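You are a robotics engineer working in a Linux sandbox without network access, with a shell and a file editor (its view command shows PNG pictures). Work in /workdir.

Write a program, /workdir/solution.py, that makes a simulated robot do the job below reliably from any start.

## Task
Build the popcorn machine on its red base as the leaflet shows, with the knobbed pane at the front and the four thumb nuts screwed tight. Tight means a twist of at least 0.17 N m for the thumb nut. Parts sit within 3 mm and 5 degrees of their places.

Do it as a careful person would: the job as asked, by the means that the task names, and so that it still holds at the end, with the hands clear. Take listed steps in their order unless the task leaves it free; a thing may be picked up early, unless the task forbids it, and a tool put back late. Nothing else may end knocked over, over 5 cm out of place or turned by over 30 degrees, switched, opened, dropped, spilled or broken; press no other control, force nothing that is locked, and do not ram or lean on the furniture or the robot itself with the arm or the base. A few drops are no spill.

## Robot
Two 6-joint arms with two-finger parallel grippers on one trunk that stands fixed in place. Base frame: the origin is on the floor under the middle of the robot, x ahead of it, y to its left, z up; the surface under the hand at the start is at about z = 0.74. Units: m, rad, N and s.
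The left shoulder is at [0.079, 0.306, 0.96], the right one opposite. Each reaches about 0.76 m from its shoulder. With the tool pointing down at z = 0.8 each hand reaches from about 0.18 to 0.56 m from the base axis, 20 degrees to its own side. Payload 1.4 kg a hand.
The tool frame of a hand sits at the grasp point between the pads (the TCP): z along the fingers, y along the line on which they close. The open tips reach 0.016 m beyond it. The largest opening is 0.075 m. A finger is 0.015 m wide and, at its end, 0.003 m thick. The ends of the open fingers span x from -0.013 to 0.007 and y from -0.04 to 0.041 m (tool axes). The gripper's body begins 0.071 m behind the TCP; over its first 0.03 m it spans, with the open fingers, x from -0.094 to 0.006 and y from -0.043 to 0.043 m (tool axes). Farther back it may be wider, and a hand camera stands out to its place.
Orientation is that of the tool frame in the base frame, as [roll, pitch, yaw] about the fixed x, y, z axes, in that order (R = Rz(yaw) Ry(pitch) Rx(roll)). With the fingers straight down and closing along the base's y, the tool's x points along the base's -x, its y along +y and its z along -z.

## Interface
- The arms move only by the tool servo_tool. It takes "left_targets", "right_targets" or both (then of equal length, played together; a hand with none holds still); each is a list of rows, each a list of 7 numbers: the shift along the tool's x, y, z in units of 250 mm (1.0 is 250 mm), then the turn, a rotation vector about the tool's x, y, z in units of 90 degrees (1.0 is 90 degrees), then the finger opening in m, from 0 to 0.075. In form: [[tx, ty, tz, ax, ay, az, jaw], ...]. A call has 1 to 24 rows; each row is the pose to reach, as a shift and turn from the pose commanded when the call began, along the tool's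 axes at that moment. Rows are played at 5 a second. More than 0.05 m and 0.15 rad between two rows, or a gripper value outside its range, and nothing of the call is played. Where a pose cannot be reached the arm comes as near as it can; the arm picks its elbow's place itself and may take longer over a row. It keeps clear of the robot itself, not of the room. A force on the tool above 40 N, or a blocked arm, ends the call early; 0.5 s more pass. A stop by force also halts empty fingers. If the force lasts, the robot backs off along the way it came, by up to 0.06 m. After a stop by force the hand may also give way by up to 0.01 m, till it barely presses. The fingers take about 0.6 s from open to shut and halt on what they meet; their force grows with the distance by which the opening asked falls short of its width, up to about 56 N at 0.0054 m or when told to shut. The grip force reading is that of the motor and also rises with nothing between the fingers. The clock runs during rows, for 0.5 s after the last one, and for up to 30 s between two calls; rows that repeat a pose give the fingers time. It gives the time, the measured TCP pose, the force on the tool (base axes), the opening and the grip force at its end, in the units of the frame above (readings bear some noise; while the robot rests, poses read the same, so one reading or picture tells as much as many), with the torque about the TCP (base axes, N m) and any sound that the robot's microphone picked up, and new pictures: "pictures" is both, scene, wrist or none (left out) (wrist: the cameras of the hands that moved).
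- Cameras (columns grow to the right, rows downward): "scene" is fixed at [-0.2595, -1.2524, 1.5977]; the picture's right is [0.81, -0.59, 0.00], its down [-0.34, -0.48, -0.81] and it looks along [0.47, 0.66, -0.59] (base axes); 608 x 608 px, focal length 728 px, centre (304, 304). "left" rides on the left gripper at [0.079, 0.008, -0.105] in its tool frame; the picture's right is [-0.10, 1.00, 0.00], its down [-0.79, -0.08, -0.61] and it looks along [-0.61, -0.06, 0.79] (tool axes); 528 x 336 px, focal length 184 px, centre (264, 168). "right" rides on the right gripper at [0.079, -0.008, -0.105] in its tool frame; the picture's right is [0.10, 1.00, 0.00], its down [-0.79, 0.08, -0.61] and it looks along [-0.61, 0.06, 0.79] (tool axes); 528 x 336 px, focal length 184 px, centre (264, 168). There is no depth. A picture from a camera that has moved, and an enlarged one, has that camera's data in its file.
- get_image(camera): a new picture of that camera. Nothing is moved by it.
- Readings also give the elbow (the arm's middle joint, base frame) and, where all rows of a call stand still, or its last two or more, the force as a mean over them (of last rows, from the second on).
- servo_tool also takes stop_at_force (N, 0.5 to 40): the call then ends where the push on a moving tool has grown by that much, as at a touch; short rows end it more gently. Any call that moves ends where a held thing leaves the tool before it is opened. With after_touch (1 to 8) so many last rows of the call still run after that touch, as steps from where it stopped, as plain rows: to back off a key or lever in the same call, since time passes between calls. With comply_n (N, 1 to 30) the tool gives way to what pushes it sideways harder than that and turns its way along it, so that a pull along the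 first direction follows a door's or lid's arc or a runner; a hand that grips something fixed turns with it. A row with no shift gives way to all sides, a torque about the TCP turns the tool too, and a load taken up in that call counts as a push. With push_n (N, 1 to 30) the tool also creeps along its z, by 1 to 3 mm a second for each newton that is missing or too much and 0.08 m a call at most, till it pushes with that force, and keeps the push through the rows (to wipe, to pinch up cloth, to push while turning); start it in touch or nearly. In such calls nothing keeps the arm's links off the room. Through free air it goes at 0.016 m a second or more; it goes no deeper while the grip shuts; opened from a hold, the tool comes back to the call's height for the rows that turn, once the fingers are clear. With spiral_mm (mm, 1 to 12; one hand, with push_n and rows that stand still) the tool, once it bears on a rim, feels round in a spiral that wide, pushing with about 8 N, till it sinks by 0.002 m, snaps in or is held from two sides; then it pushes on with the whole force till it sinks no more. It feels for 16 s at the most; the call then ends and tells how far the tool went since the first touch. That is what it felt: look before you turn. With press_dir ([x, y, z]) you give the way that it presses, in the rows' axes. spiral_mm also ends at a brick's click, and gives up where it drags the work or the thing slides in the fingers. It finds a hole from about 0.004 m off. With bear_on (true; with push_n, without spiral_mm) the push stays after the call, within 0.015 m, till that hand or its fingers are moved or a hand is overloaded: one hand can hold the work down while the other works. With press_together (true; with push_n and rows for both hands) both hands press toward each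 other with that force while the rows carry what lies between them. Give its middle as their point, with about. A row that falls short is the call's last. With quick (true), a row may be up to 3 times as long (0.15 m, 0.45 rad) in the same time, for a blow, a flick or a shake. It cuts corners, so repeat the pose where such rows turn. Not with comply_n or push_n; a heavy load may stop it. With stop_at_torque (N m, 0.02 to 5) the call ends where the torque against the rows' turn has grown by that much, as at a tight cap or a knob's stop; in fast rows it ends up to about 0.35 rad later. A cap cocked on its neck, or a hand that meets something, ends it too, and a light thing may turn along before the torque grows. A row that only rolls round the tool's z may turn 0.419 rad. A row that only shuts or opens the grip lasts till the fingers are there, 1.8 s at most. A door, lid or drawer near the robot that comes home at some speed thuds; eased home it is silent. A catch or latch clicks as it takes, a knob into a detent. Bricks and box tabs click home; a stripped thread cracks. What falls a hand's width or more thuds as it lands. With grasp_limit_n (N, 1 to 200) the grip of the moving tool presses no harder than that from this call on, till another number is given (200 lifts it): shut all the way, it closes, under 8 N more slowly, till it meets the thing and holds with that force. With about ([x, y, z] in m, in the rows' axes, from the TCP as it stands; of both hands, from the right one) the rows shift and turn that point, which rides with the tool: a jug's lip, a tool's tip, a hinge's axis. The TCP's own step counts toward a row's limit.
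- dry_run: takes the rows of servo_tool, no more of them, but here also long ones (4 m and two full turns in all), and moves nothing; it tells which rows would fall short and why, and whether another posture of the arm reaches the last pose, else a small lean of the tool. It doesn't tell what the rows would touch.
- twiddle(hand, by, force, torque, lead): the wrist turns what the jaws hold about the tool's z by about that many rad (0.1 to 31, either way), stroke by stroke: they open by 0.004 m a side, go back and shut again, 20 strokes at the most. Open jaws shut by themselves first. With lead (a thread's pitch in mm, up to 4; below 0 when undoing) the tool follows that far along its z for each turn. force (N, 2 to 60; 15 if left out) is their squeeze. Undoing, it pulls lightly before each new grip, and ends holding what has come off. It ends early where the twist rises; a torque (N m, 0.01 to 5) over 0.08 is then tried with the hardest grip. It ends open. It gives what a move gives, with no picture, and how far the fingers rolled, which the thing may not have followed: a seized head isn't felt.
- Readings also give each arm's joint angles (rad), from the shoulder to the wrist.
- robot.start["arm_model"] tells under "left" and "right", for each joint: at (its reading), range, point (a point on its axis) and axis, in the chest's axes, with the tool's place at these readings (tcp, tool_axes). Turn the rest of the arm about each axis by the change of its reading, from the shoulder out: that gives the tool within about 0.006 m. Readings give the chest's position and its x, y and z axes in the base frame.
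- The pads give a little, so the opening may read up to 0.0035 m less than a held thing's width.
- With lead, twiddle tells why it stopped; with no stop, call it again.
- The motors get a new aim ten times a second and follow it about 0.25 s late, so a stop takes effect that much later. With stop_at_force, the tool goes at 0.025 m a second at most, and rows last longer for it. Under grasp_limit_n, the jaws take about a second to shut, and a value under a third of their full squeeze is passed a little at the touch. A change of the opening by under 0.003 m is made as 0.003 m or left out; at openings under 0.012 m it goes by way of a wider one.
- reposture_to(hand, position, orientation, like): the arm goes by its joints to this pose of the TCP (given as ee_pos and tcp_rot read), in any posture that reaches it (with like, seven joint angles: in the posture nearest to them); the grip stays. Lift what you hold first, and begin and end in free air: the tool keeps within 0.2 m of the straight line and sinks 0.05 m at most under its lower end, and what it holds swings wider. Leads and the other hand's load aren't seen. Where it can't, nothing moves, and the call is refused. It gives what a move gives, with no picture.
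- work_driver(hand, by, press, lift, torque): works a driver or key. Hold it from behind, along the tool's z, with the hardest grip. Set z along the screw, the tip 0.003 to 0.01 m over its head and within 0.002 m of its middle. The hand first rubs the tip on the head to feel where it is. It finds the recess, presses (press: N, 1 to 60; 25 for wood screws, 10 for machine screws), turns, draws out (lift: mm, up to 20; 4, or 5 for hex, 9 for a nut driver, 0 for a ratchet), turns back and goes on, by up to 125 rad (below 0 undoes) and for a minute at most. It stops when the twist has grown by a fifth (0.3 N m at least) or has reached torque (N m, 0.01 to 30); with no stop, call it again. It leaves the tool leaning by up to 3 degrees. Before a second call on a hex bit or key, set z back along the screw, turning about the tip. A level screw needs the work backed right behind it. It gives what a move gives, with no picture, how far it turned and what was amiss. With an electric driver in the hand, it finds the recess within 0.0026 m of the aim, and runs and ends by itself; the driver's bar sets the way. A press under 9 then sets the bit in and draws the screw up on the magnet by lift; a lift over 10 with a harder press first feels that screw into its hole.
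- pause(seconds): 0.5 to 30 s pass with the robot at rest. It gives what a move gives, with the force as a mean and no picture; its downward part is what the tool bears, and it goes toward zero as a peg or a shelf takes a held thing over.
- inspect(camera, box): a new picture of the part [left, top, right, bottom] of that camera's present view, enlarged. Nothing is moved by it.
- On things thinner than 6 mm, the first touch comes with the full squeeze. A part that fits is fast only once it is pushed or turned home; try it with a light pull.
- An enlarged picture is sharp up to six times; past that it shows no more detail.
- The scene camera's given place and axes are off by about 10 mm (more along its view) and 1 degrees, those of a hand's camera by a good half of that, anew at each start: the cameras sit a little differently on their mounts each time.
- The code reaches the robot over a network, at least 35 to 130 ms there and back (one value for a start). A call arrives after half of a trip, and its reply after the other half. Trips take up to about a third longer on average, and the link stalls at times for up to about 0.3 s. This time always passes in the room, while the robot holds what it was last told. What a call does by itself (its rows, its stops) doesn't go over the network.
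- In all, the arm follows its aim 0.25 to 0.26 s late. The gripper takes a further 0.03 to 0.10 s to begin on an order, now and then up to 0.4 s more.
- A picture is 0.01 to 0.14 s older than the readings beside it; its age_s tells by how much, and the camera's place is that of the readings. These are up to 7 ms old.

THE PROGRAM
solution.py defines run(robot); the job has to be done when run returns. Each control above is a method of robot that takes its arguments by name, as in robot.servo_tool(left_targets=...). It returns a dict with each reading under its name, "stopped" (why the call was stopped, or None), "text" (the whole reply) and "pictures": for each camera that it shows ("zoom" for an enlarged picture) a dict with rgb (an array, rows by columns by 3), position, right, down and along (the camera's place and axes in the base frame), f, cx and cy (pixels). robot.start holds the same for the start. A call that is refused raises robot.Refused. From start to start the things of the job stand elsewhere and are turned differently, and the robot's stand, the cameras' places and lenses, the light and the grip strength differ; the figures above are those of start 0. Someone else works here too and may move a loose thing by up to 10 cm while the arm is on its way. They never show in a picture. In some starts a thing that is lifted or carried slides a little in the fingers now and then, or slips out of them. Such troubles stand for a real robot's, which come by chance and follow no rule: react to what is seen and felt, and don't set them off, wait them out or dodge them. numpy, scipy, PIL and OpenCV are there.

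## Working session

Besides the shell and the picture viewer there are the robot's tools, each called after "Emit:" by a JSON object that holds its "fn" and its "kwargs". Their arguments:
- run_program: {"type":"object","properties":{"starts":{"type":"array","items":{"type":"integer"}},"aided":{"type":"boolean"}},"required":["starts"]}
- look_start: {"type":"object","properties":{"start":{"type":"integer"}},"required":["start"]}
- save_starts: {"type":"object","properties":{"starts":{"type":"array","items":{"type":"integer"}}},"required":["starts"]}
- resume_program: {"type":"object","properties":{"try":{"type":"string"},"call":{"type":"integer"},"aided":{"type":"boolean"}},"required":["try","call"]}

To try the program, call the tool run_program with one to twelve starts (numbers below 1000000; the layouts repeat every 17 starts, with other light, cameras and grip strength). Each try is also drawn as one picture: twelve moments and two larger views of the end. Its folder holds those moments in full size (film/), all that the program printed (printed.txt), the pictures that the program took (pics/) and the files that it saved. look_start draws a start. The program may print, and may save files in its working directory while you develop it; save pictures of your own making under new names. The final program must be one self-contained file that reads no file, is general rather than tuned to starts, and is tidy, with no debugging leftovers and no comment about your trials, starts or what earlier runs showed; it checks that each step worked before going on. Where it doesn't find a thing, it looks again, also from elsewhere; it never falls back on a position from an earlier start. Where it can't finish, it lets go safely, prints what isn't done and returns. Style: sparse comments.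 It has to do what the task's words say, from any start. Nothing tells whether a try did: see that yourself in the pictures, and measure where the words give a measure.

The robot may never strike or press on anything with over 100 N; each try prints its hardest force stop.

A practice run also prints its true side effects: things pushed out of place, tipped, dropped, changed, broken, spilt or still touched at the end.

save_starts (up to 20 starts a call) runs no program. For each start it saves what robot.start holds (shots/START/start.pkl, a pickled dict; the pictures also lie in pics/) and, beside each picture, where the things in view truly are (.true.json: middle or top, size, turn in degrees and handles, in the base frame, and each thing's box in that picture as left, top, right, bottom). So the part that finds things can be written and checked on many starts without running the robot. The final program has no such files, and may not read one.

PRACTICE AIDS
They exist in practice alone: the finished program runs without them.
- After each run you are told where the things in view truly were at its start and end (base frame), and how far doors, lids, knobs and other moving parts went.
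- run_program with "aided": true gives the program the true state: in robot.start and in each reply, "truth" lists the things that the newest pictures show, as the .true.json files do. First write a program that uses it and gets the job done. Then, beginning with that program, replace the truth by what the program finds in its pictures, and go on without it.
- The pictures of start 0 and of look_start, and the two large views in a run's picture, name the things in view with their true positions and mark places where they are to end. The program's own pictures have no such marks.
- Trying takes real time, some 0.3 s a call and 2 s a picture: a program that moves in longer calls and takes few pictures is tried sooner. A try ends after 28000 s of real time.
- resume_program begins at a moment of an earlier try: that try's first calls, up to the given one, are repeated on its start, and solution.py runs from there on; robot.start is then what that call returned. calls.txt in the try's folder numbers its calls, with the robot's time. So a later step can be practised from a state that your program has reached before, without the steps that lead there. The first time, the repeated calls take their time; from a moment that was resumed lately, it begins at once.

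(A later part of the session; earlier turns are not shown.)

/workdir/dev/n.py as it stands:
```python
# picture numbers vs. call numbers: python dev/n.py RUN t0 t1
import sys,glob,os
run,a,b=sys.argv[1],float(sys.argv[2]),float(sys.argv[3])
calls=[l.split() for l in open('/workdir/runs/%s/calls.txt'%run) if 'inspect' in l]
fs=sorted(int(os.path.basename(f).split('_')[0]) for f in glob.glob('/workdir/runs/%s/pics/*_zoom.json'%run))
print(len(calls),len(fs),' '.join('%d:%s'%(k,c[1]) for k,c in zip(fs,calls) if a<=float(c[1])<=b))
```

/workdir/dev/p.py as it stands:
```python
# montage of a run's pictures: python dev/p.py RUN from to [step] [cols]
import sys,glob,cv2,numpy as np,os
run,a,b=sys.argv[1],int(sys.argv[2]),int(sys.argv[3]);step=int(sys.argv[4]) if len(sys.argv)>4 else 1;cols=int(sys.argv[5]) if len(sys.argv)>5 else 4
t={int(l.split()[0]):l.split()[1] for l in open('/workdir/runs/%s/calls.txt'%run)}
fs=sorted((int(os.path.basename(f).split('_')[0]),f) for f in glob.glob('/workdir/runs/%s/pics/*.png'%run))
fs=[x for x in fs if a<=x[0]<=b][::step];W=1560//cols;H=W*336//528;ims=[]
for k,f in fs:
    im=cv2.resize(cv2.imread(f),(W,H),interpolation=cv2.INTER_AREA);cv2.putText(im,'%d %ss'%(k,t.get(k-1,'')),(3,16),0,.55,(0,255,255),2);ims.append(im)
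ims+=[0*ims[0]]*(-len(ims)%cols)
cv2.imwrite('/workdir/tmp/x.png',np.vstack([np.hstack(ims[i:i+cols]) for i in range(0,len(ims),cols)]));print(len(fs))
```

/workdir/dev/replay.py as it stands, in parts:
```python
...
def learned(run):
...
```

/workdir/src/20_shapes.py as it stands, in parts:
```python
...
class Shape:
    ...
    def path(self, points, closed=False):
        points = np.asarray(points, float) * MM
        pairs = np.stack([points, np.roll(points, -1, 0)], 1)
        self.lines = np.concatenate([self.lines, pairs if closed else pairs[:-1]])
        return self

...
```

Emit:
{"fn": "run_program", "kwargs": {"starts": [136,137,138,139,140,141,142,143,144,145,146,147], "aided": false}}

```text
start 136: the program ran to its end; ended at 2041 s after 1336 calls; force stops 0; side effects: none; picture: runs/048_start136/film.png
truly, at the start (base frame, m): popcorn machine base middle [0.471, -0.227, 0.792], turned -89.0 degrees; steel pan middle [0.291, -0.678, 0.75], turned 122.0 degrees; heater ring middle [0.269, -0.346, 0.751], turned -139.0 degrees; popping pot middle [0.661, -0.219, 0.764], turned -75.0 degrees; brass stirrer middle [0.539, -0.409, 0.757], turned -62.0 degrees; popping pot lid middle [0.398, -0.419, 0.755], turned -101.0 degrees; corner post middle [0.34, 0.155, 0.833], turned -90.0 degrees; corner post middle [0.4, 0.155, 0.833], turned -90.0 degrees; corner post middle [0.46, 0.155, 0.833], turned -90.0 degrees; corner post middle [0.52, 0.155, 0.833], turned -90.0 degrees; wide pane middle [0.53, 0.0, 0.809], turned -90.0 degrees; narrow pane middle [0.48, 0.0, 0.809], turned -90.0 degrees; narrow pane middle [0.43, 0.0, 0.809], turned -90.0 degrees; serving pane middle [0.374, 0.0, 0.809], turned -90.0 degrees;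 machine roof middle [0.492, -0.61, 0.754], turned -95.0 degrees; popcorn sign middle [0.33, 0.0, 0.784], turned -90.0 degrees
truly, at the end (base frame, m): popcorn machine base middle [0.419, -0.313, 0.792], turned -137.0 degrees; steel pan middle [0.421, -0.314, 0.796], turned -137.0 degrees; popping pot middle [0.421, -0.315, 0.835], turned -109.0 degrees; popping pot lid middle [0.421, -0.316, 0.868], turned -117.0 degrees; corner post middle [0.524, -0.309, 0.849], turned -137.0 degrees; corner post middle [0.436, -0.213, 0.849], turned -138.0 degrees; corner post middle [0.406, -0.417, 0.849], turned -137.0 degrees; corner post middle [0.318, -0.321, 0.849], turned 132.0 degrees; wide pane middle [0.465, -0.364, 0.854], turned -137.0 degrees; narrow pane middle [0.363, -0.37, 0.854], turned 133.0 degrees; narrow pane middle [0.48, -0.261, 0.854], turned 133.0 degrees; serving pane middle [0.373, -0.263, 0.854], turned -137.0 degrees; machine roof middle [0.421, -0.317, 0.934], turned -137.0 degrees; popcorn sign middle [0.33, 0.0, 0.784], turned -90.0 degrees; kernel cup middle [0.241, -0.264, 0.761], turned -174.0 degrees; thumb nut middle [0.274, 0.172, 0.748], turned 0.0 degrees
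Setback: the heater is not where it was
Setback: the nut is not where it was
Setback: the nut is not where it was
Setback: the nut had toppled
Setback: the nut had toppled
Setback: the nut had toppled
Setback: the nut had toppled
Setback: the nut had toppled
Setback: the nut had toppled
Setback: the nut had toppled
Setback: the nut had toppled
Setback: the nut had toppled
Setback: the nut had toppled
Stopped: the nut had toppled
Not done: sign, cup, nut, nut, nut, nut

start 137: the program ran to its end; ended at 2899 s after 1683 calls; force stops 0; side effects: none; picture: runs/048_start137/film.png
truly, at the start (base frame, m): popcorn machine base middle [0.485, -0.112, 0.792], turned 149.0 degrees; steel pan middle [0.335, -0.521, 0.75], turned 7.0 degrees; heater ring middle [0.303, -0.344, 0.751], turned -150.0 degrees; popping pot middle [0.589, -0.314, 0.764], turned -160.0 degrees; brass stirrer middle [0.299, -0.143, 0.757], turned -88.0 degrees; popping pot lid middle [0.442, -0.314, 0.755], turned -61.0 degrees; corner post middle [0.39, 0.255, 0.833], turned -90.0 degrees; corner post middle [0.45, 0.255, 0.833], turned -90.0 degrees; corner post middle [0.51, 0.255, 0.833], turned -90.0 degrees; corner post middle [0.57, 0.255, 0.833], turned -90.0 degrees; wide pane middle [0.58, 0.1, 0.809], turned -90.0 degrees; narrow pane middle [0.53, 0.1, 0.809], turned -90.0 degrees; narrow pane middle [0.48, 0.1, 0.809], turned -90.0 degrees; serving pane middle [0.424, 0.1, 0.809], turned -90.0 degrees; machine roof middle [0.552, -0.49, 0.754], turned -174.0 degrees; popcorn sign middle [0.38, 0.1, 0.784], turned -90.0 degrees
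truly, at the end (base frame, m): popcorn machine base middle [0.385, -0.143, 0.792], turned 159.0 degrees; steel pan middle [0.385, -0.146, 0.796], turned -21.0 degrees; heater ring middle [0.383, -0.145, 0.8], turned -105.0 degrees; popping pot middle [0.384, -0.146, 0.835], turned -129.0 degrees; brass stirrer middle [0.381, -0.154, 0.832], turned -111.0 degrees; popping pot lid middle [0.383, -0.147, 0.868], turned -22.0 degrees; corner post middle [0.482, -0.113, 0.849], turned 158.0 degrees; corner post middle [0.436, -0.235, 0.849], turned 68.0 degrees; corner post middle [0.332, -0.057, 0.849], turned -112.0 degrees; corner post middle [0.286, -0.178, 0.849], turned -112.0 degrees; wide pane middle [0.361, -0.206, 0.854], turned 159.0 degrees; narrow pane middle [0.309, -0.117, 0.854], turned -111.0 degrees; narrow pane middle [0.459, -0.174, 0.854], turned -110.0 degrees; serving pane middle [0.409, -0.079, 0.854], turned 160.0 degrees; machine roof middle [0.383, -0.146, 0.934], turned 159.0 degrees; popcorn sign middle [0.386, -0.136, 0.964], turned 159.0 degrees
Setback: the nut is not where it was
The popcorn machine is built.

start 138: the program ran to its end; ended at 1873 s after 1452 calls; force stops 0; side effects: none; picture: runs/048_start138/film.png
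truly, at the start (base frame, m): popcorn machine base middle [0.422, -0.211, 0.792], turned -91.0 degrees; steel pan middle [0.286, -0.591, 0.75], turned -84.0 degrees; heater ring middle [0.267, -0.468, 0.751], turned -114.0 degrees; popping pot middle [0.552, -0.384, 0.764], turned -71.0 degrees; brass stirrer middle [0.255, -0.311, 0.757], turned -132.0 degrees; popping pot lid middle [0.401, -0.384, 0.755], turned -96.0 degrees; corner post middle [0.34, 0.155, 0.833], turned -90.0 degrees; corner post middle [0.4, 0.155, 0.833], turned -90.0 degrees; corner post middle [0.46, 0.155, 0.833], turned -90.0 degrees; corner post middle [0.52, 0.155, 0.833], turned -90.0 degrees; wide pane middle [0.53, 0.0, 0.809], turned -90.0 degrees; narrow pane middle [0.48, 0.0, 0.809], turned -90.0 degrees; narrow pane middle [0.43, 0.0, 0.809], turned -90.0 degrees; serving pane middle [0.374, 0.0, 0.809], turned -90.0 degrees; machine roof middle [0.491, -0.642, 0.754], turned 146.0 degrees; popcorn sign middle [0.33, 0.0, 0.784], turned -90.0 degrees
truly, at the end (base frame, m): popcorn machine base middle [0.422, -0.211, 0.792], turned -91.0 degrees; steel pan middle [0.424, -0.21, 0.796], turned 89.0 degrees; heater ring middle [0.426, -0.211, 0.8], turned -33.0 degrees; popping pot middle [0.376, -0.391, 0.771], turned 12.0 degrees; brass stirrer middle [0.255, -0.311, 0.757], turned -132.0 degrees; popping pot lid middle [0.401, -0.387, 0.755], turned -95.0 degrees; corner post middle [0.34, 0.155, 0.833], turned -90.0 degrees; corner post middle [0.4, 0.155, 0.833], turned -90.0 degrees; corner post middle [0.46, 0.155, 0.833], turned -90.0 degrees; corner post middle [0.52, 0.155, 0.833], turned -90.0 degrees; wide pane middle [0.53, 0.0, 0.809], turned -90.0 degrees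; narrow pane middle [0.48, 0.0, 0.809], turned -90.0 degrees; narrow pane middle [0.43, 0.0, 0.809], turned -90.0 degrees; serving pane middle [0.374, 0.0, 0.809], turned -90.0 degrees; machine roof middle [0.491, -0.642, 0.754], turned 146.0 degrees; popcorn sign middle [0.33, 0.0, 0.784], turned -90.0 degrees
Setback: the pot is not where it was
Setback: the pot is not where it was
Setback: the lid is not where it was
Setback: the lid was not found again
Setback: the lid was not found again
Setback: the lid was not found again
Setback: the lid was not found again
Setback: the lid was not found again
Setback: the lid was not found again
Setback: the lid was not found again
Setback: the lid was not found again
Setback: the lid was not found again
Stopped: the lid was not found again
Not done: sign, knobbed pane, narrow pane, narrow pane, wide pane, post, post, post, post, roof, lid, pot, cup, stirrer, nut, nut, nut, nut

start 139: the program ran to its end; ended at 2895 s after 1648 calls; force stops 0; side effects: none; picture: runs/048_start139/film.png
truly, at the start (base frame, m): popcorn machine base middle [0.391, -0.186, 0.792], turned -86.0 degrees; steel pan middle [0.285, -0.609, 0.75], turned -4.0 degrees; heater ring middle [0.268, -0.445, 0.751], turned -123.0 degrees; popping pot middle [0.573, -0.282, 0.764], turned -110.0 degrees; brass stirrer middle [0.234, -0.349, 0.757], turned 13.0 degrees; popping pot lid middle [0.375, -0.355, 0.755], turned -90.0 degrees; corner post middle [0.34, 0.205, 0.833], turned -90.0 degrees; corner post middle [0.4, 0.205, 0.833], turned -90.0 degrees; corner post middle [0.46, 0.205, 0.833], turned -90.0 degrees; corner post middle [0.52, 0.205, 0.833], turned -90.0 degrees; wide pane middle [0.53, 0.05, 0.809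], turned -90.0 degrees; narrow pane middle [0.48, 0.05, 0.809], turned -90.0 degrees; narrow pane middle [0.43, 0.05, 0.809], turned -90.0 degrees; serving pane middle [0.374, 0.05, 0.809], turned -90.0 degrees; machine roof middle [0.502, -0.547, 0.754], turned 65.0 degrees; popcorn sign middle [0.33, 0.05, 0.784], turned -90.0 degrees
truly, at the end (base frame, m): popcorn machine base middle [0.37, -0.232, 0.792], turned -116.0 degrees; steel pan middle [0.372, -0.233, 0.796], turned 63.0 degrees; heater ring middle [0.373, -0.233, 0.8], turned -74.0 degrees; popping pot middle [0.373, -0.234, 0.835], turned -132.0 degrees; popping pot lid middle [0.374, -0.234, 0.868], turned -88.0 degrees; corner post middle [0.466, -0.191, 0.849], turned 152.0 degrees; corner post middle [0.395, -0.334, 0.849], turned 153.0 degrees; corner post middle [0.35, -0.134, 0.849], turned 154.0 degrees; corner post middle [0.279, -0.276, 0.849], turned 152.0 degrees; wide pane middle [0.43, -0.263, 0.854], turned -116.0 degrees; narrow pane middle [0.337, -0.306, 0.854], turned 154.0 degrees; narrow pane middle [0.408, -0.163, 0.854], turned 154.0 degrees; serving pane middle [0.309, -0.203, 0.854], turned -117.0 degrees; machine roof middle [0.372, -0.235, 0.934], turned -116.0 degrees; popcorn sign middle [0.364, -0.231, 0.964], turned -116.0 degrees; kernel cup middle [0.402, -0.251, 0.931], turned -10.0 degrees
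Setback: the lid is not where it was
The popcorn machine is built.

start 140: the program ran to its end; ended at 3383 s after 1901 calls; force stops 0; side effects: none; picture: runs/048_start140/film.png
truly, at the start (base frame, m): popcorn machine base middle [0.503, -0.163, 0.792], turned -96.0 degrees; steel pan middle [0.323, -0.629, 0.75], turned -106.0 degrees; heater ring middle [0.371, -0.458, 0.751], turned 147.0 degrees; popping pot middle [0.591, -0.363, 0.764], turned 174.0 degrees; brass stirrer middle [0.31, -0.366, 0.757], turned -7.0 degrees; popping pot lid middle [0.448, -0.352, 0.755], turned -86.0 degrees; corner post middle [0.39, 0.205, 0.833], turned -90.0 degrees; corner post middle [0.45, 0.205, 0.833], turned -90.0 degrees; corner post middle [0.51, 0.205, 0.833], turned -90.0 degrees; corner post middle [0.57, 0.205, 0.833], turned -90.0 degrees; wide pane middle [0.58, 0.05, 0.809], turned -90.0 degrees; narrow pane middle [0.53, 0.05, 0.809], turned -90.0 degrees; narrow pane middle [0.48, 0.05, 0.809], turned -90.0 degrees; serving pane middle [0.424, 0.05, 0.809], turned -90.0 degrees; machine roof middle [0.512, -0.578, 0.754], turned 88.0 degrees; popcorn sign middle [0.38, 0.05, 0.784], turned -90.0 degrees
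truly, at the end (base frame, m): popcorn machine base middle [0.407, -0.206, 0.792], turned -123.0 degrees; steel pan middle [0.41, -0.207, 0.796], turned 57.0 degrees; heater ring middle [0.41, -0.207, 0.8], turned 173.0 degrees; popping pot middle [0.409, -0.207, 0.835], turned 168.0 degrees; popping pot lid middle [0.408, -0.207, 0.868], turned -72.0 degrees; corner post middle [0.508, -0.176, 0.849], turned -124.0 degrees; corner post middle [0.399, -0.105, 0.849], turned -124.0 degrees; corner post middle [0.421, -0.31, 0.849], turned 146.0 degrees; corner post middle [0.312, -0.239, 0.849], turned -125.0 degrees; wide pane middle [0.465, -0.242, 0.854], turned -123.0 degrees; narrow pane middle [0.367, -0.275, 0.854], turned 147.0 degrees; narrow pane middle [0.453, -0.14, 0.854], turned 147.0 degrees; serving pane middle [0.35, -0.169, 0.854], turned -123.0 degrees; machine roof middle [0.41, -0.207, 0.934], turned -123.0 degrees; popcorn sign middle [0.402, -0.202, 0.964], turned -123.0 degrees; kernel cup middle [0.441, -0.227, 0.931], turned 87.0 degrees
Setback: the nut could not be held over its place
Setback: the nut is not where it was
Setback: the nut had toppled
Setback: the nut had toppled
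Setback: the nut had toppled
Setback: the nut is not where it was
Setback: the nut had toppled
The popcorn machine is built.

start 141: the program ran to its end; ended at 3082 s after 1723 calls; force stops 0; side effects: none; picture: runs/048_start141/film.png
truly, at the start (base frame, m): popcorn machine base middle [0.529, -0.129, 0.792], turned -83.0 degrees; steel pan middle [0.342, -0.491, 0.75], turned -92.0 degrees; heater ring middle [0.318, -0.335, 0.751], turned 104.0 degrees; popping pot middle [0.635, -0.299, 0.764], turned -178.0 degrees; brass stirrer middle [0.285, -0.148, 0.757], turned -4.0 degrees; popping pot lid middle [0.468, -0.312, 0.755], turned -93.0 degrees; corner post middle [0.39, 0.255, 0.833], turned -90.0 degrees; corner post middle [0.45, 0.255, 0.833], turned -90.0 degrees; corner post middle [0.51, 0.255, 0.833], turned -90.0 degrees; corner post middle [0.57, 0.255, 0.833], turned -90.0 degrees; wide pane middle [0.58, 0.1, 0.809], turned -90.0 degrees; narrow pane middle [0.53, 0.1, 0.809], turned -90.0 degrees; narrow pane middle [0.48, 0.1, 0.809], turned -90.0 degrees; serving pane middle [0.424, 0.1, 0.809], turned -90.0 degrees; machine roof middle [0.562, -0.518, 0.754], turned -64.0 degrees; popcorn sign middle [0.38, 0.1, 0.784], turned -90.0 degrees
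truly, at the end (base frame, m): popcorn machine base middle [0.418, -0.351, 0.792], turned -149.0 degrees; steel pan middle [0.42, -0.353, 0.796], turned -149.0 degrees; heater ring middle [0.419, -0.353, 0.8], turned 89.0 degrees; popping pot middle [0.42, -0.355, 0.835], turned 134.0 degrees; brass stirrer middle [0.423, -0.362, 0.832], turned -64.0 degrees; popping pot lid middle [0.42, -0.355, 0.868], turned -137.0 degrees; corner post middle [0.455, -0.257, 0.849], turned -151.0 degrees; corner post middle [0.384, -0.451, 0.849], turned 119.0 degrees; corner post middle [0.317, -0.339, 0.849], turned -151.0 degrees; corner post middle [0.521, -0.369, 0.849], turned -151.0 degrees; wide pane middle [0.453, -0.41, 0.854], turned -149.0 degrees; narrow pane middle [0.351, -0.395, 0.854], turned 121.0 degrees; narrow pane middle [0.488, -0.313, 0.854], turned 121.0 degrees; serving pane middle [0.383, -0.293, 0.854], turned -149.0 degrees; machine roof middle [0.421, -0.354, 0.934], turned -149.0 degrees; popcorn sign middle [0.416, -0.345, 0.964], turned -149.0 degrees
Setback: the post is not where it was
The popcorn machine is built.

start 142: the program ran to its end; ended at 3079 s after 1758 calls; force stops 0; side effects: none; picture: runs/048_start142/film.png
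truly, at the start (base frame, m): popcorn machine base middle [0.515, -0.104, 0.792], turned -92.0 degrees; steel pan middle [0.324, -0.539, 0.75], turned -106.0 degrees; heater ring middle [0.292, -0.371, 0.751], turned -111.0 degrees; popping pot middle [0.547, -0.319, 0.764], turned 93.0 degrees; brass stirrer middle [0.297, -0.248, 0.757], turned -103.0 degrees; popping pot lid middle [0.427, -0.282, 0.755], turned -74.0 degrees; corner post middle [0.39, 0.255, 0.833], turned -90.0 degrees; corner post middle [0.45, 0.255, 0.833], turned -90.0 degrees; corner post middle [0.51, 0.255, 0.833], turned -90.0 degrees; corner post middle [0.57, 0.255, 0.833], turned -90.0 degrees; wide pane middle [0.58, 0.1, 0.809], turned -90.0 degrees; narrow pane middle [0.53, 0.1, 0.809], turned -90.0 degrees; narrow pane middle [0.48, 0.1, 0.809], turned -90.0 degrees; serving pane middle [0.424, 0.1, 0.809], turned -90.0 degrees; machine roof middle [0.547, -0.558, 0.754], turned -57.0 degrees; popcorn sign middle [0.38, 0.1, 0.784], turned -90.0 degrees
truly, at the end (base frame, m): popcorn machine base middle [0.42, -0.339, 0.792], turned -144.0 degrees; steel pan middle [0.423, -0.341, 0.796], turned 36.0 degrees; popping pot middle [0.423, -0.341, 0.835], turned 65.0 degrees; popping pot lid middle [0.423, -0.342, 0.868], turned -98.0 degrees; corner post middle [0.525, -0.347, 0.849], turned -145.0 degrees; corner post middle [0.448, -0.242, 0.849], turned -146.0 degrees; corner post middle [0.395, -0.441, 0.849], turned 124.0 degrees; corner post middle [0.319, -0.336, 0.849], turned -146.0 degrees; wide pane middle [0.46, -0.394, 0.854], turned -144.0 degrees; narrow pane middle [0.357, -0.388, 0.854], turned 126.0 degrees; narrow pane middle [0.487, -0.294, 0.854],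 turned 126.0 degrees; serving pane middle [0.38, -0.284, 0.854], turned -144.0 degrees; machine roof middle [0.42, -0.341, 0.934], turned -144.0 degrees; popcorn sign middle [0.414, -0.333, 0.964], turned -145.0 degrees; kernel cup middle [0.443, -0.37, 0.931], turned 12.0 degrees; thumb nut middle [0.395, -0.441, 0.936], turned -62.0 degrees
Setback: the post could not be held over its place
The popcorn machine is built.

start 143: the program ran to its end; ended at 1043 s after 716 calls; force stops 0; side effects: none; picture: runs/048_start143/film.png
truly, at the start (base frame, m): popcorn machine base middle [0.574, -0.171, 0.792], turned -108.0 degrees; steel pan middle [0.383, -0.592, 0.75], turned 5.0 degrees; heater ring middle [0.351, -0.47, 0.751], turned -53.0 degrees; popping pot middle [0.685, -0.371, 0.764], turned -122.0 degrees; brass stirrer middle [0.353, -0.232, 0.757], turned 79.0 degrees; popping pot lid middle [0.488, -0.381, 0.755], turned -95.0 degrees; corner post middle [0.44, 0.205, 0.833], turned -90.0 degrees; corner post middle [0.5, 0.205, 0.833], turned -90.0 degrees; corner post middle [0.56, 0.205, 0.833], turned -90.0 degrees; corner post middle [0.62, 0.205, 0.833], turned -90.0 degrees; wide pane middle [0.63, 0.05, 0.809], turned -90.0 degrees; narrow pane middle [0.58, 0.05, 0.809], turned -90.0 degrees; narrow pane middle [0.53, 0.05, 0.809], turned -90.0 degrees; serving pane middle [0.474, 0.05, 0.809], turned -90.0 degrees; machine roof middle [0.618, -0.587, 0.754], turned 108.0 degrees; popcorn sign middle [0.43, 0.05, 0.784], turned -90.0 degrees
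truly, at the end (base frame, m): popcorn machine base middle [0.407, -0.442, 0.792], turned -69.0 degrees; steel pan middle [0.409, -0.44, 0.796], turned 110.0 degrees; popping pot middle [0.409, -0.44, 0.835], turned -68.0 degrees; popping pot lid middle [0.409, -0.439, 0.868], turned -16.0 degrees; corner post middle [0.499, -0.493, 0.849], turned -160.0 degrees; corner post middle [0.377, -0.538, 0.849], turned 111.0 degrees; corner post middle [0.443, -0.343, 0.849], turned -160.0 degrees; corner post middle [0.338, -0.114, 0.75], turned -100.0 degrees; wide pane middle [0.63, 0.05, 0.809], turned -90.0 degrees; narrow pane middle [0.58, 0.05, 0.809], turned -90.0 degrees; narrow pane middle [0.53, 0.05, 0.809], turned -90.0 degrees; serving pane middle [0.474, 0.05, 0.809], turned -90.0 degrees; machine roof middle [0.618, -0.587, 0.754], turned 108.0 degrees; popcorn sign middle [0.43, 0.05, 0.784], turned -90.0 degrees; kernel cup middle [0.345, -0.077, 0.761], turned 123.0 degrees; thumb nut middle [0.326, 0.19, 0.748], turned -125.0 degrees
Setback: the post is not where it was
Setback: the right arm is held back
Setback: the right arm is held back
Setback: the right arm is held back
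Setback: the right arm is held back
Setback: the right arm is held back
Setback: the right arm is held back
Setback: the right arm is held back
Setback: the right arm is held back
Setback: the right arm is held back
Setback: the right arm is held back
Setback: the right arm is held back
Stopped: the right arm is held back
Not done: sign, knobbed pane, narrow pane, narrow pane, wide pane, post, roof, cup, nut, nut, nut, nut

start 144: the program ran to its end; ended at 2871 s after 1604 calls; force stops 0; side effects: none; picture: runs/048_start144/film.png
truly, at the start (base frame, m): popcorn machine base middle [0.461, -0.157, 0.792], turned -95.0 degrees; steel pan middle [0.316, -0.551, 0.75], turned 26.0 degrees; heater ring middle [0.293, -0.421, 0.751], turned -131.0 degrees; popping pot middle [0.621, -0.37, 0.764], turned -101.0 degrees; brass stirrer middle [0.297, -0.337, 0.757], turned 87.0 degrees; popping pot lid middle [0.46, -0.372, 0.755], turned -64.0 degrees; corner post middle [0.39, 0.205, 0.833], turned -90.0 degrees; corner post middle [0.45, 0.205, 0.833], turned -90.0 degrees; corner post middle [0.51, 0.205, 0.833], turned -90.0 degrees; corner post middle [0.57, 0.205, 0.833], turned -90.0 degrees; wide pane middle [0.58, 0.05, 0.809], turned -90.0 degrees; narrow pane middle [0.53, 0.05, 0.809], turned -90.0 degrees; narrow pane middle [0.48, 0.05, 0.809], turned -90.0 degrees; serving pane middle [0.424, 0.05, 0.809], turned -90.0 degrees; machine roof middle [0.521, -0.605, 0.754], turned 77.0 degrees; popcorn sign middle [0.38, 0.05, 0.784], turned -90.0 degrees
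truly, at the end (base frame, m): popcorn machine base middle [0.431, -0.262, 0.792], turned -134.0 degrees; steel pan middle [0.433, -0.263, 0.796], turned 46.0 degrees; popping pot middle [0.434, -0.264, 0.835], turned -126.0 degrees; popping pot lid middle [0.435, -0.265, 0.868], turned -63.0 degrees; corner post middle [0.536, -0.251, 0.849], turned -135.0 degrees; corner post middle [0.442, -0.161, 0.849], turned -135.0 degrees; corner post middle [0.425, -0.366, 0.849], turned 136.0 degrees; corner post middle [0.331, -0.277, 0.849], turned -135.0 degrees; wide pane middle [0.48, -0.308, 0.854], turned -133.0 degrees; narrow pane middle [0.378, -0.321, 0.854], turned 137.0 degrees; narrow pane middle [0.489, -0.206, 0.854], turned 137.0 degrees; serving pane middle [0.382, -0.215, 0.854], turned -134.0 degrees; machine roof middle [0.432, -0.265, 0.934], turned -134.0 degrees; popcorn sign middle [0.426, -0.257, 0.964], turned -134.0 degrees; kernel cup middle [0.457, -0.289, 0.931], turned 2.0 degrees; thumb nut middle [0.331, -0.277, 0.936], turned 5.0 degrees
The popcorn machine is built.

start 145: the program ran to its end; ended at 3084 s after 1816 calls; force stops 0; side effects: none; picture: runs/048_start145/film.png
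truly, at the start (base frame, m): popcorn machine base middle [0.46, -0.162, 0.792], turned -87.0 degrees; steel pan middle [0.33, -0.543, 0.75], turned -21.0 degrees; heater ring middle [0.284, -0.401, 0.751], turned -80.0 degrees; popping pot middle [0.651, -0.191, 0.764], turned 141.0 degrees; brass stirrer middle [0.307, -0.312, 0.757], turned 45.0 degrees; popping pot lid middle [0.425, -0.346, 0.755], turned -90.0 degrees; corner post middle [0.39, 0.205, 0.833], turned -90.0 degrees; corner post middle [0.45, 0.205, 0.833], turned -90.0 degrees; corner post middle [0.51, 0.205, 0.833], turned -90.0 degrees; corner post middle [0.57, 0.205, 0.833], turned -90.0 degrees; wide pane middle [0.58, 0.05, 0.809], turned -90.0 degrees; narrow pane middle [0.53, 0.05, 0.809], turned -90.0 degrees; narrow pane middle [0.48, 0.05, 0.809], turned -90.0 degrees; serving pane middle [0.424, 0.05, 0.809], turned -90.0 degrees; machine roof middle [0.556, -0.542, 0.754], turned -69.0 degrees; popcorn sign middle [0.38, 0.05, 0.784], turned -90.0 degrees
truly, at the end (base frame, m): popcorn machine base middle [0.417, -0.298, 0.792], turned -134.0 degrees; steel pan middle [0.419, -0.3, 0.796], turned 46.0 degrees; heater ring middle [0.42, -0.3, 0.8], turned -68.0 degrees; popping pot middle [0.42, -0.301, 0.835], turned 77.0 degrees; popping pot lid middle [0.42, -0.302, 0.868], turned -117.0 degrees; corner post middle [0.522, -0.288, 0.849], turned -135.0 degrees; corner post middle [0.428, -0.198, 0.849], turned -135.0 degrees; corner post middle [0.411, -0.403, 0.849], turned 136.0 degrees; corner post middle [0.317, -0.313, 0.849], turned 135.0 degrees; wide pane middle [0.466, -0.346, 0.854], turned -134.0 degrees; narrow pane middle [0.363, -0.358, 0.854], turned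 136.0 degrees; narrow pane middle [0.475, -0.242, 0.854], turned 137.0 degrees; serving pane middle [0.368, -0.251, 0.854], turned -134.0 degrees; machine roof middle [0.418, -0.301, 0.934], turned -133.0 degrees; popcorn sign middle [0.411, -0.293, 0.964], turned -134.0 degrees; kernel cup middle [0.444, -0.324, 0.931], turned -130.0 degrees
Setback: the right arm is held back
Setback: the post did not go in
Setback: the nut is not where it was
The popcorn machine is built.

start 146: the program ran to its end; ended at 3300 s after 1955 calls; force stops 0; side effects: none; picture: runs/048_start146/film.png
truly, at the start (base frame, m): popcorn machine base middle [0.474, -0.117, 0.792], turned -91.0 degrees; steel pan middle [0.339, -0.581, 0.75], turned -117.0 degrees; heater ring middle [0.296, -0.354, 0.751], turned 156.0 degrees; popping pot middle [0.575, -0.336, 0.764], turned -34.0 degrees; brass stirrer middle [0.653, -0.116, 0.757], turned 52.0 degrees; popping pot lid middle [0.441, -0.345, 0.755], turned -83.0 degrees; corner post middle [0.39, 0.255, 0.833], turned -90.0 degrees; corner post middle [0.45, 0.255, 0.833], turned -90.0 degrees; corner post middle [0.51, 0.255, 0.833], turned -90.0 degrees; corner post middle [0.57, 0.255, 0.833], turned -90.0 degrees; wide pane middle [0.58, 0.1, 0.809], turned -90.0 degrees; narrow pane middle [0.53, 0.1, 0.809], turned -90.0 degrees; narrow pane middle [0.48, 0.1, 0.809], turned -90.0 degrees; serving pane middle [0.424, 0.1, 0.809], turned -90.0 degrees; machine roof middle [0.577, -0.572, 0.754], turned 104.0 degrees; popcorn sign middle [0.38, 0.1, 0.784], turned -90.0 degrees
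truly, at the end (base frame, m): popcorn machine base middle [0.401, -0.365, 0.792], turned -147.0 degrees; steel pan middle [0.402, -0.366, 0.796], turned 33.0 degrees; popping pot middle [0.402, -0.368, 0.835], turned -68.0 degrees; brass stirrer middle [0.407, -0.375, 0.832], turned -58.0 degrees; popping pot lid middle [0.403, -0.369, 0.868], turned -96.0 degrees; corner post middle [0.504, -0.378, 0.849], turned -148.0 degrees; corner post middle [0.434, -0.269, 0.849], turned -149.0 degrees; corner post middle [0.37, -0.465, 0.849], turned 121.0 degrees; corner post middle [0.3, -0.356, 0.849], turned 121.0 degrees; wide pane middle [0.438, -0.421, 0.854], turned -147.0 degrees; narrow pane middle [0.335, -0.411, 0.854], turned 123.0 degrees; narrow pane middle [0.47, -0.323, 0.854], turned 123.0 degrees; serving pane middle [0.363, -0.308, 0.854], turned -147.0 degrees; machine roof middle [0.402, -0.368, 0.934], turned -147.0 degrees; popcorn sign middle [0.397, -0.36, 0.964], turned -147.0 degrees; kernel cup middle [0.423, -0.399, 0.931], turned -15.0 degrees
Setback: the wide pane does not sit right
Setback: the nut is not where it was
The popcorn machine is built.

start 147: the program ran to its end; ended at 3096 s after 1745 calls; force stops 0; side effects: none; picture: runs/048_start147/film.png
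truly, at the start (base frame, m): popcorn machine base middle [0.514, -0.107, 0.792], turned -93.0 degrees; steel pan middle [0.381, -0.529, 0.75], turned 104.0 degrees; heater ring middle [0.369, -0.36, 0.751], turned 92.0 degrees; popping pot middle [0.635, -0.365, 0.764], turned -20.0 degrees; brass stirrer middle [0.359, -0.25, 0.757], turned -88.0 degrees; popping pot lid middle [0.464, -0.371, 0.755], turned 84.0 degrees; corner post middle [0.44, 0.255, 0.833], turned -90.0 degrees; corner post middle [0.5, 0.255, 0.833], turned -90.0 degrees; corner post middle [0.56, 0.255, 0.833], turned -90.0 degrees; corner post middle [0.62, 0.255, 0.833], turned -90.0 degrees; wide pane middle [0.63, 0.1, 0.809], turned -90.0 degrees; narrow pane middle [0.58, 0.1, 0.809], turned -90.0 degrees; narrow pane middle [0.53, 0.1, 0.809], turned -90.0 degrees; serving pane middle [0.474, 0.1, 0.809], turned -90.0 degrees; machine roof middle [0.584, -0.548, 0.754], turned 0.0 degrees; popcorn sign middle [0.43, 0.1, 0.784], turned -90.0 degrees
truly, at the end (base frame, m): popcorn machine base middle [0.391, -0.408, 0.792], turned -141.0 degrees; steel pan middle [0.393, -0.409, 0.796], turned -142.0 degrees; heater ring middle [0.393, -0.41, 0.8], turned 84.0 degrees; popping pot middle [0.393, -0.411, 0.835], turned -46.0 degrees; popping pot lid middle [0.394, -0.411, 0.868], turned 76.0 degrees; corner post middle [0.496, -0.411, 0.849], turned 127.0 degrees; corner post middle [0.371, -0.511, 0.849], turned 128.0 degrees; corner post middle [0.415, -0.31, 0.849], turned -142.0 degrees; corner post middle [0.29, -0.409, 0.849], turned 127.0 degrees; wide pane middle [0.434, -0.461, 0.854], turned -141.0 degrees; narrow pane middle [0.33, -0.46, 0.854], turned 129.0 degrees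; narrow pane middle [0.456, -0.361, 0.854], turned 129.0 degrees; serving pane middle [0.348, -0.355, 0.854], turned -142.0 degrees; machine roof middle [0.392, -0.411, 0.934], turned -141.0 degrees; popcorn sign middle [0.386, -0.403, 0.964], turned -141.0 degrees; kernel cup middle [0.415, -0.439, 0.931], turned -55.0 degrees
The popcorn machine is built.
```

```bash
cd /workdir; for k in 136 138 143; do ls runs/048_start$k/film | tr '\n' ' '; ls runs/048_start$k/pics | wc -l; done; df -h /workdir | tail -n 1
```

```text
00_0s.png 01_52s.png 02_103s.png 03_198s.png 04_306s.png 05_477s.png 06_737s.png 07_915s.png 08_1132s.png 09_1397s.png 10_1722s.png 11_2041s.png 906
00_0s.png 01_49s.png 02_102s.png 03_173s.png 04_273s.png 05_426s.png 06_658s.png 07_856s.png 08_1058s.png 09_1241s.png 10_1527s.png 11_1873s.png 1106
00_0s.png 01_38s.png 02_72s.png 03_114s.png 04_185s.png 05_265s.png 06_331s.png 07_461s.png 08_637s.png 09_786s.png 10_924s.png 11_1043s.png 454
/dev/vda        252G  8.6G   73G  11% /
```

Emit:
{"fn": "save_starts", "kwargs": {"starts": [136,138,140,143]}}

```text
shots/136: start.pkl, pics/000_scene.true.json, pics/000_right.true.json, pics/000_left.true.json
shots/138: start.pkl, pics/000_scene.true.json, pics/000_right.true.json, pics/000_left.true.json
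shots/140: start.pkl, pics/000_scene.true.json, pics/000_right.true.json, pics/000_left.true.json
shots/143: start.pkl, pics/000_scene.true.json, pics/000_right.true.json, pics/000_left.true.json
```

View /workdir/runs/048_start143/film.png

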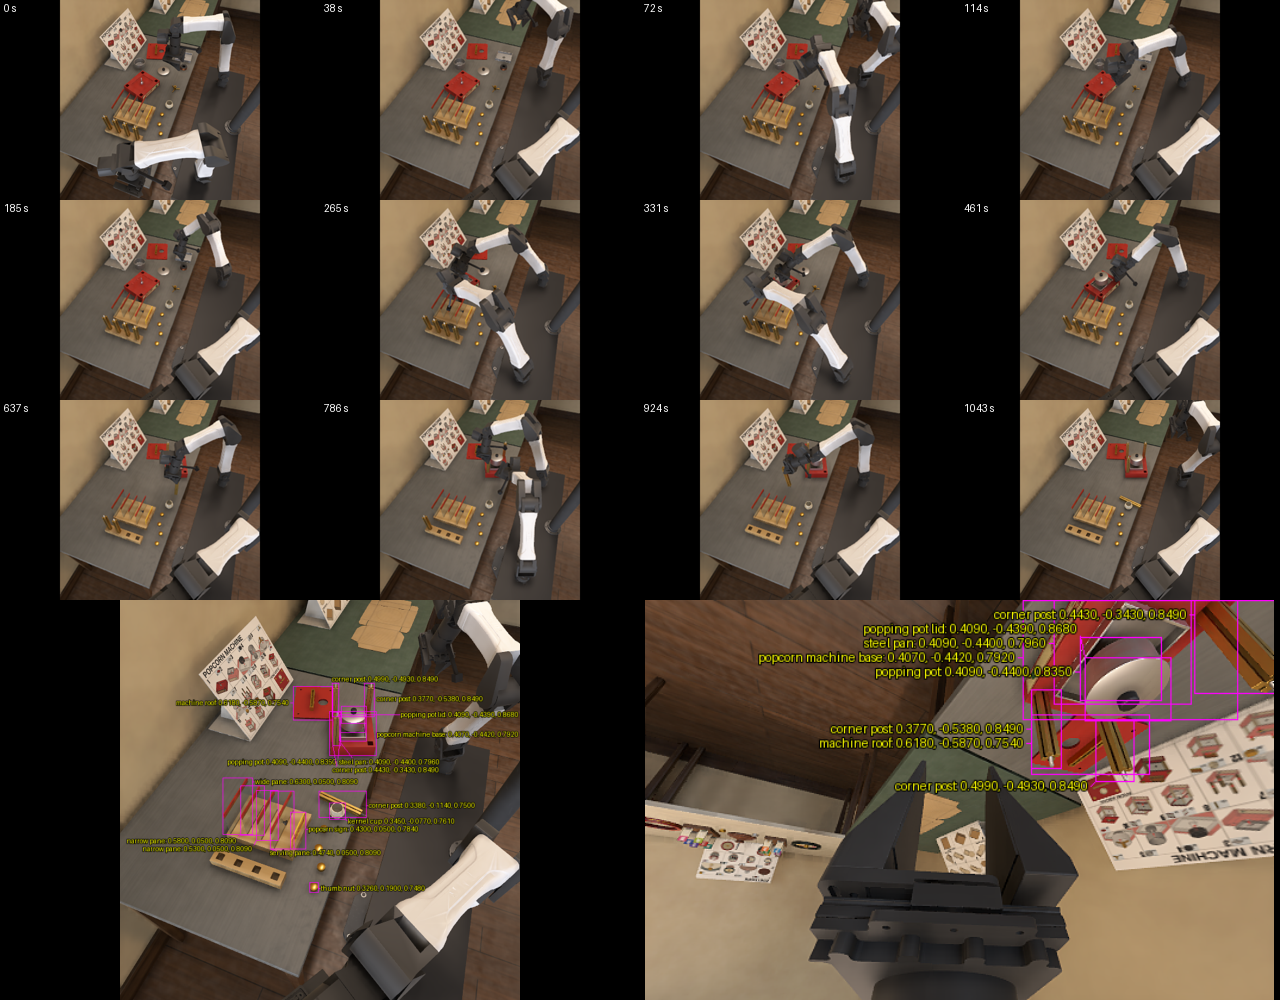

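```bash
cd /workdir && ls -l --time-style=full-iso runs/048_start*/printed.txt | awk '{print $7,$9}'; for k in 143 136; do (python -c "
import sys; sys.path.insert(0,'dev')
from replay import *
learned('048_start$k')" > tmp/l$k.txt 2>&1 &) ; done; python dev/n.py 048_start143 820 1050; awk '$2>850 {printf "%s:%s ", $2,substr($4,1,3)}' runs/048_start143/calls.txt
```

```text
18:17:38.749112119 runs/048_start136/printed.txt
19:17:56.155743210 runs/048_start137/printed.txt
18:00:09.107942591 runs/048_start138/printed.txt
19:23:48.529161017 runs/048_start139/printed.txt
19:28:56.583714996 runs/048_start140/printed.txt
19:22:53.323730515 runs/048_start141/printed.txt
19:25:48.796121388 runs/048_start142/printed.txt
17:56:42.131951434 runs/048_start143/printed.txt
19:21:22.719734386 runs/048_start144/printed.txt
19:24:51.067725485 runs/048_start145/printed.txt
19:34:30.000662151 runs/048_start146/printed.txt
19:27:43.184971975 runs/048_start147/printed.txt
224 224 622:824.2 632:845.1 633:845.2 639:857.2 640:857.3 646:870.1 647:870.2 654:883.3 655:883.4 661:901.4 666:909.8 668:911.7 673:917.9 677:925.5 684:934.0 691:942.3 699:951.5 707:960.6 715:970.0 724:980.2 731:988.2 739:998.7 747:1007.7 755:1017.2 764:1030.6
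850.9:rep 856.4:ser 857.1:ser 857.2:ins 857.3:ins 858.5:rep 863.9:ser 864.7:ser 865.6:rep 870.0:ser 870.1:ins 870.2:ins 871.4:rep 875.8:ser 876.8:rep 882.2:ser 883.2:ser 883.3:ins 883.4:ins 884.5:rep 889.9:ser 891.0:ser 896.7:rep 901.3:ser 901.4:ins 906.5:rep 907.9:ser 908.7:rep 909.7:ser 909.8:ins 911.6:ser 911.7:ins 913.2:ser 915.2:ser 916.8:ser 917.8:ser 917.9:ins 923.8:ser 925.5:ser 925.5:ins 926.5:rep 927.9:ser 928.9:ser 929.9:ser 930.9:ser 933.9:ser 934.0:ins 934.9:rep 936.1:ser 937.1:ser 938.1:ser 939.1:ser 942.2:ser 942.3:ins 943.2:rep 944.5:ser 945.5:ser 946.6:ser 947.6:ser 949.2:ser 951.4:ser 951.5:ins 952.4:rep 953.6:ser 954.6:ser 955.6:ser 956.6:ser 958.3:ser 960.5:ser 960.6:ins 961.5:rep 963.0:ser 964.0:ser 965.0:ser 966.0:ser 967.6:ser 969.9:ser 970.0:ins 972.3:rep 973.5:ser 974.5:ser 975.5:ser 976.5:ser 978.1:ser 980.1:ser 980.2:ins 981.2:rep 982.4:ser 983.4:ser 984.4:ser 985.4:ser 988.1:ser 988.2:ins 990.5:rep 991.7:ser 992.7:ser 993.7:ser 994.7:ser 996.4:ser 998.6:ser 998.7:ins 999.6:rep 1000.8:ser 1001.8:ser 1002.8:ser 1003.8:ser 1005.4:ser 1007.6:ser 1007.7:ins 1008.6:rep 1009.8:ser 1010.8:ser 1011.9:ser 1012.9:ser 1014.5:ser 1017.1:ser 1017.2:ins 1018.2:rep 1019.4:ser 1020.4:ser 1021.5:ser 1022.4:ser 1028.5:ser 1030.5:ser 1030.6:ins 1031.5:rep 1032.7:ser 1033.7:ser 1035.3:ser 1036.7:ser 1038.5:ser 1043.3:ser 
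```

```bash
cd /workdir && python dev/p.py 048_start143 655 764 1 5
```

```text
17
```

View /workdir/tmp/x.png

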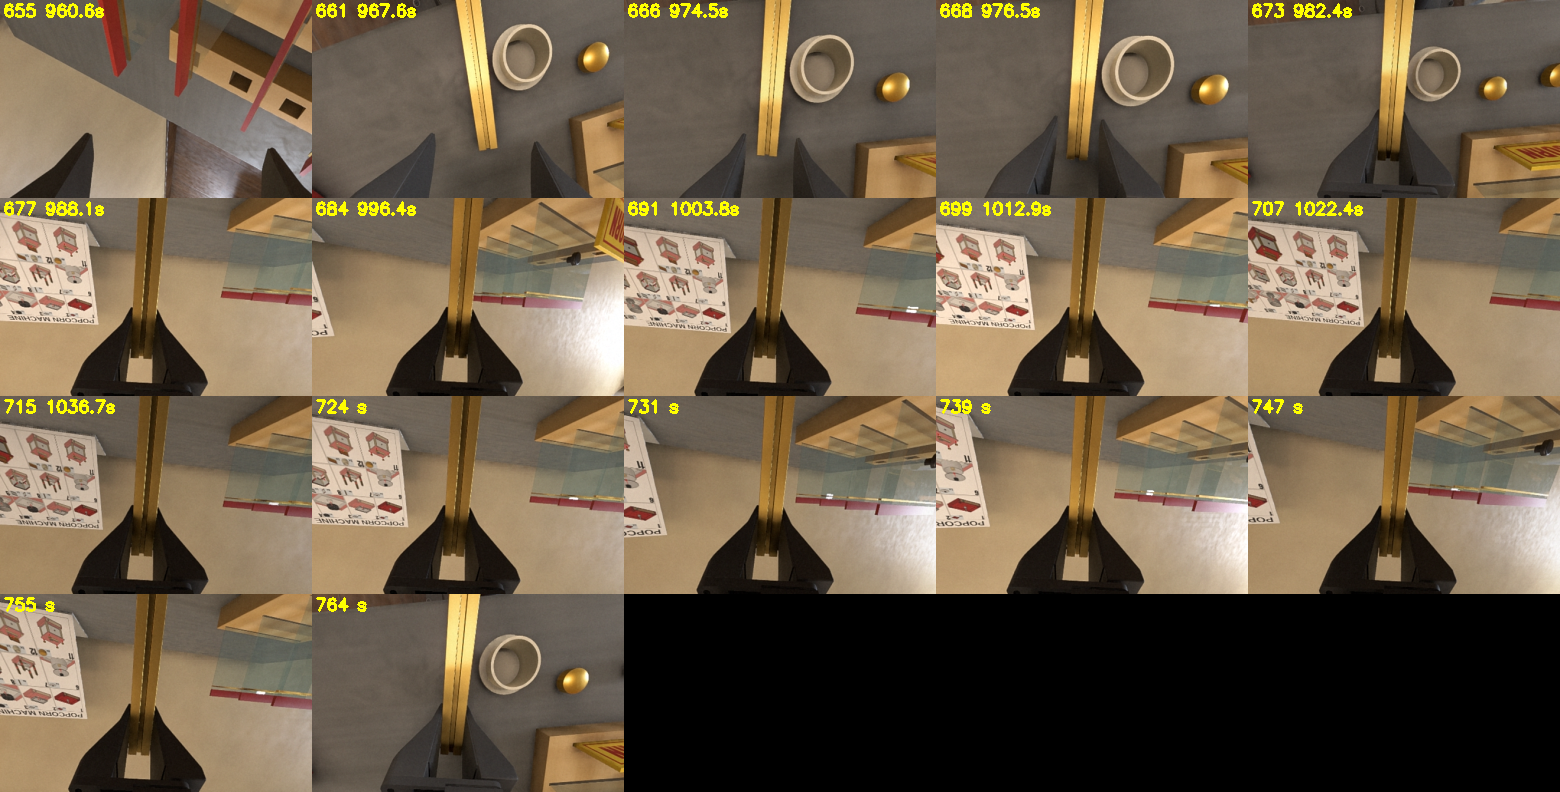

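```bash
cd /workdir && python dev/n.py 048_start136 1380 2050 | cut -c1-2500; python - <<'E'
import glob,os
fs=sorted(int(os.path.basename(f).split('_')[0]) for f in glob.glob('/workdir/runs/048_start136/pics/*_zoom.json'))
print(fs[-100:])
E
python dev/p.py 048_start136 1130 1500 1 8
```

```text
450 450 999:1397.8 1003:1401.3 1004:1401.4 1005:1401.6 1006:1401.7 1008:1406.1 1009:1406.2 1010:1406.3 1011:1406.6 1013:1410.7 1014:1410.9 1015:1411.0 1016:1411.1 1023:1428.7 1024:1428.8 1025:1428.9 1026:1429.0 1033:1447.0 1036:1449.8 1042:1457.5 1050:1472.9 1051:1473.0 1056:1484.3 1057:1484.5 1062:1496.2 1063:1496.3 1068:1508.7 1069:1508.8 1074:1523.5 1079:1533.3 1081:1535.0 1085:1540.6 1095:1563.9 1096:1564.0 1101:1576.4 1106:1585.9 1108:1587.7 1113:1594.2 1117:1608.8 1127:1623.5 1128:1623.6 1133:1630.5 1139:1639.5 1141:1641.1 1145:1646.6 1147:1651.4 1160:1673.2 1161:1673.3 1166:1680.5 1171:1690.7 1174:1693.5 1178:1699.0 1180:1704.3 1189:1717.3 1190:1717.4 1196:1724.6 1201:1733.6 1204:1736.4 1208:1742.1 1210:1745.9 1220:1760.2 1221:1760.4 1226:1767.3 1231:1776.7 1233:1778.4 1237:1783.9 1239:1789.6 1248:1802.8 1249:1803.0 1254:1810.8 1261:1823.4 1263:1825.2 1267:1830.6 1269:1836.3 1278:1849.9 1279:1850.0 1284:1856.9 1289:1867.2 1292:1870.3 1296:1875.9 1299:1882.8 1309:1897.0 1310:1897.2 1316:1908.1 1317:1908.2 1324:1920.0 1329:1929.4 1331:1931.0 1335:1936.5 1337:1941.5 1346:1954.4 1347:1954.5 1352:1961.2 1357:1972.5 1359:1974.4 1363:1980.1 1365:1985.0 1375:1999.1 1376:1999.2 1381:2005.9 1386:2014.7 1389:2016.6 1393:2022.1 1396:2029.2
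[1006, 1008, 1009, 1010, 1011, 1013, 1014, 1015, 1016, 1023, 1024, 1025, 1026, 1033, 1036, 1042, 1050, 1051, 1056, 1057, 1062, 1063, 1068, 1069, 1074, 1079, 1081, 1085, 1095, 1096, 1101, 1106, 1108, 1113, 1117, 1127, 1128, 1133, 1139, 1141, 1145, 1147, 1160, 1161, 1166, 1171, 1174, 1178, 1180, 1189, 1190, 1196, 1201, 1204, 1208, 1210, 1220, 1221, 1226, 1231, 1233, 1237, 1239, 1248, 1249, 1254, 1261, 1263, 1267, 1269, 1278, 1279, 1284, 1289, 1292, 1296, 1299, 1309, 1310, 1316, 1317, 1324, 1329, 1331, 1335, 1337, 1346, 1347, 1352, 1357, 1359, 1363, 1365, 1375, 1376, 1381, 1386, 1389, 1393, 1396]
63
```

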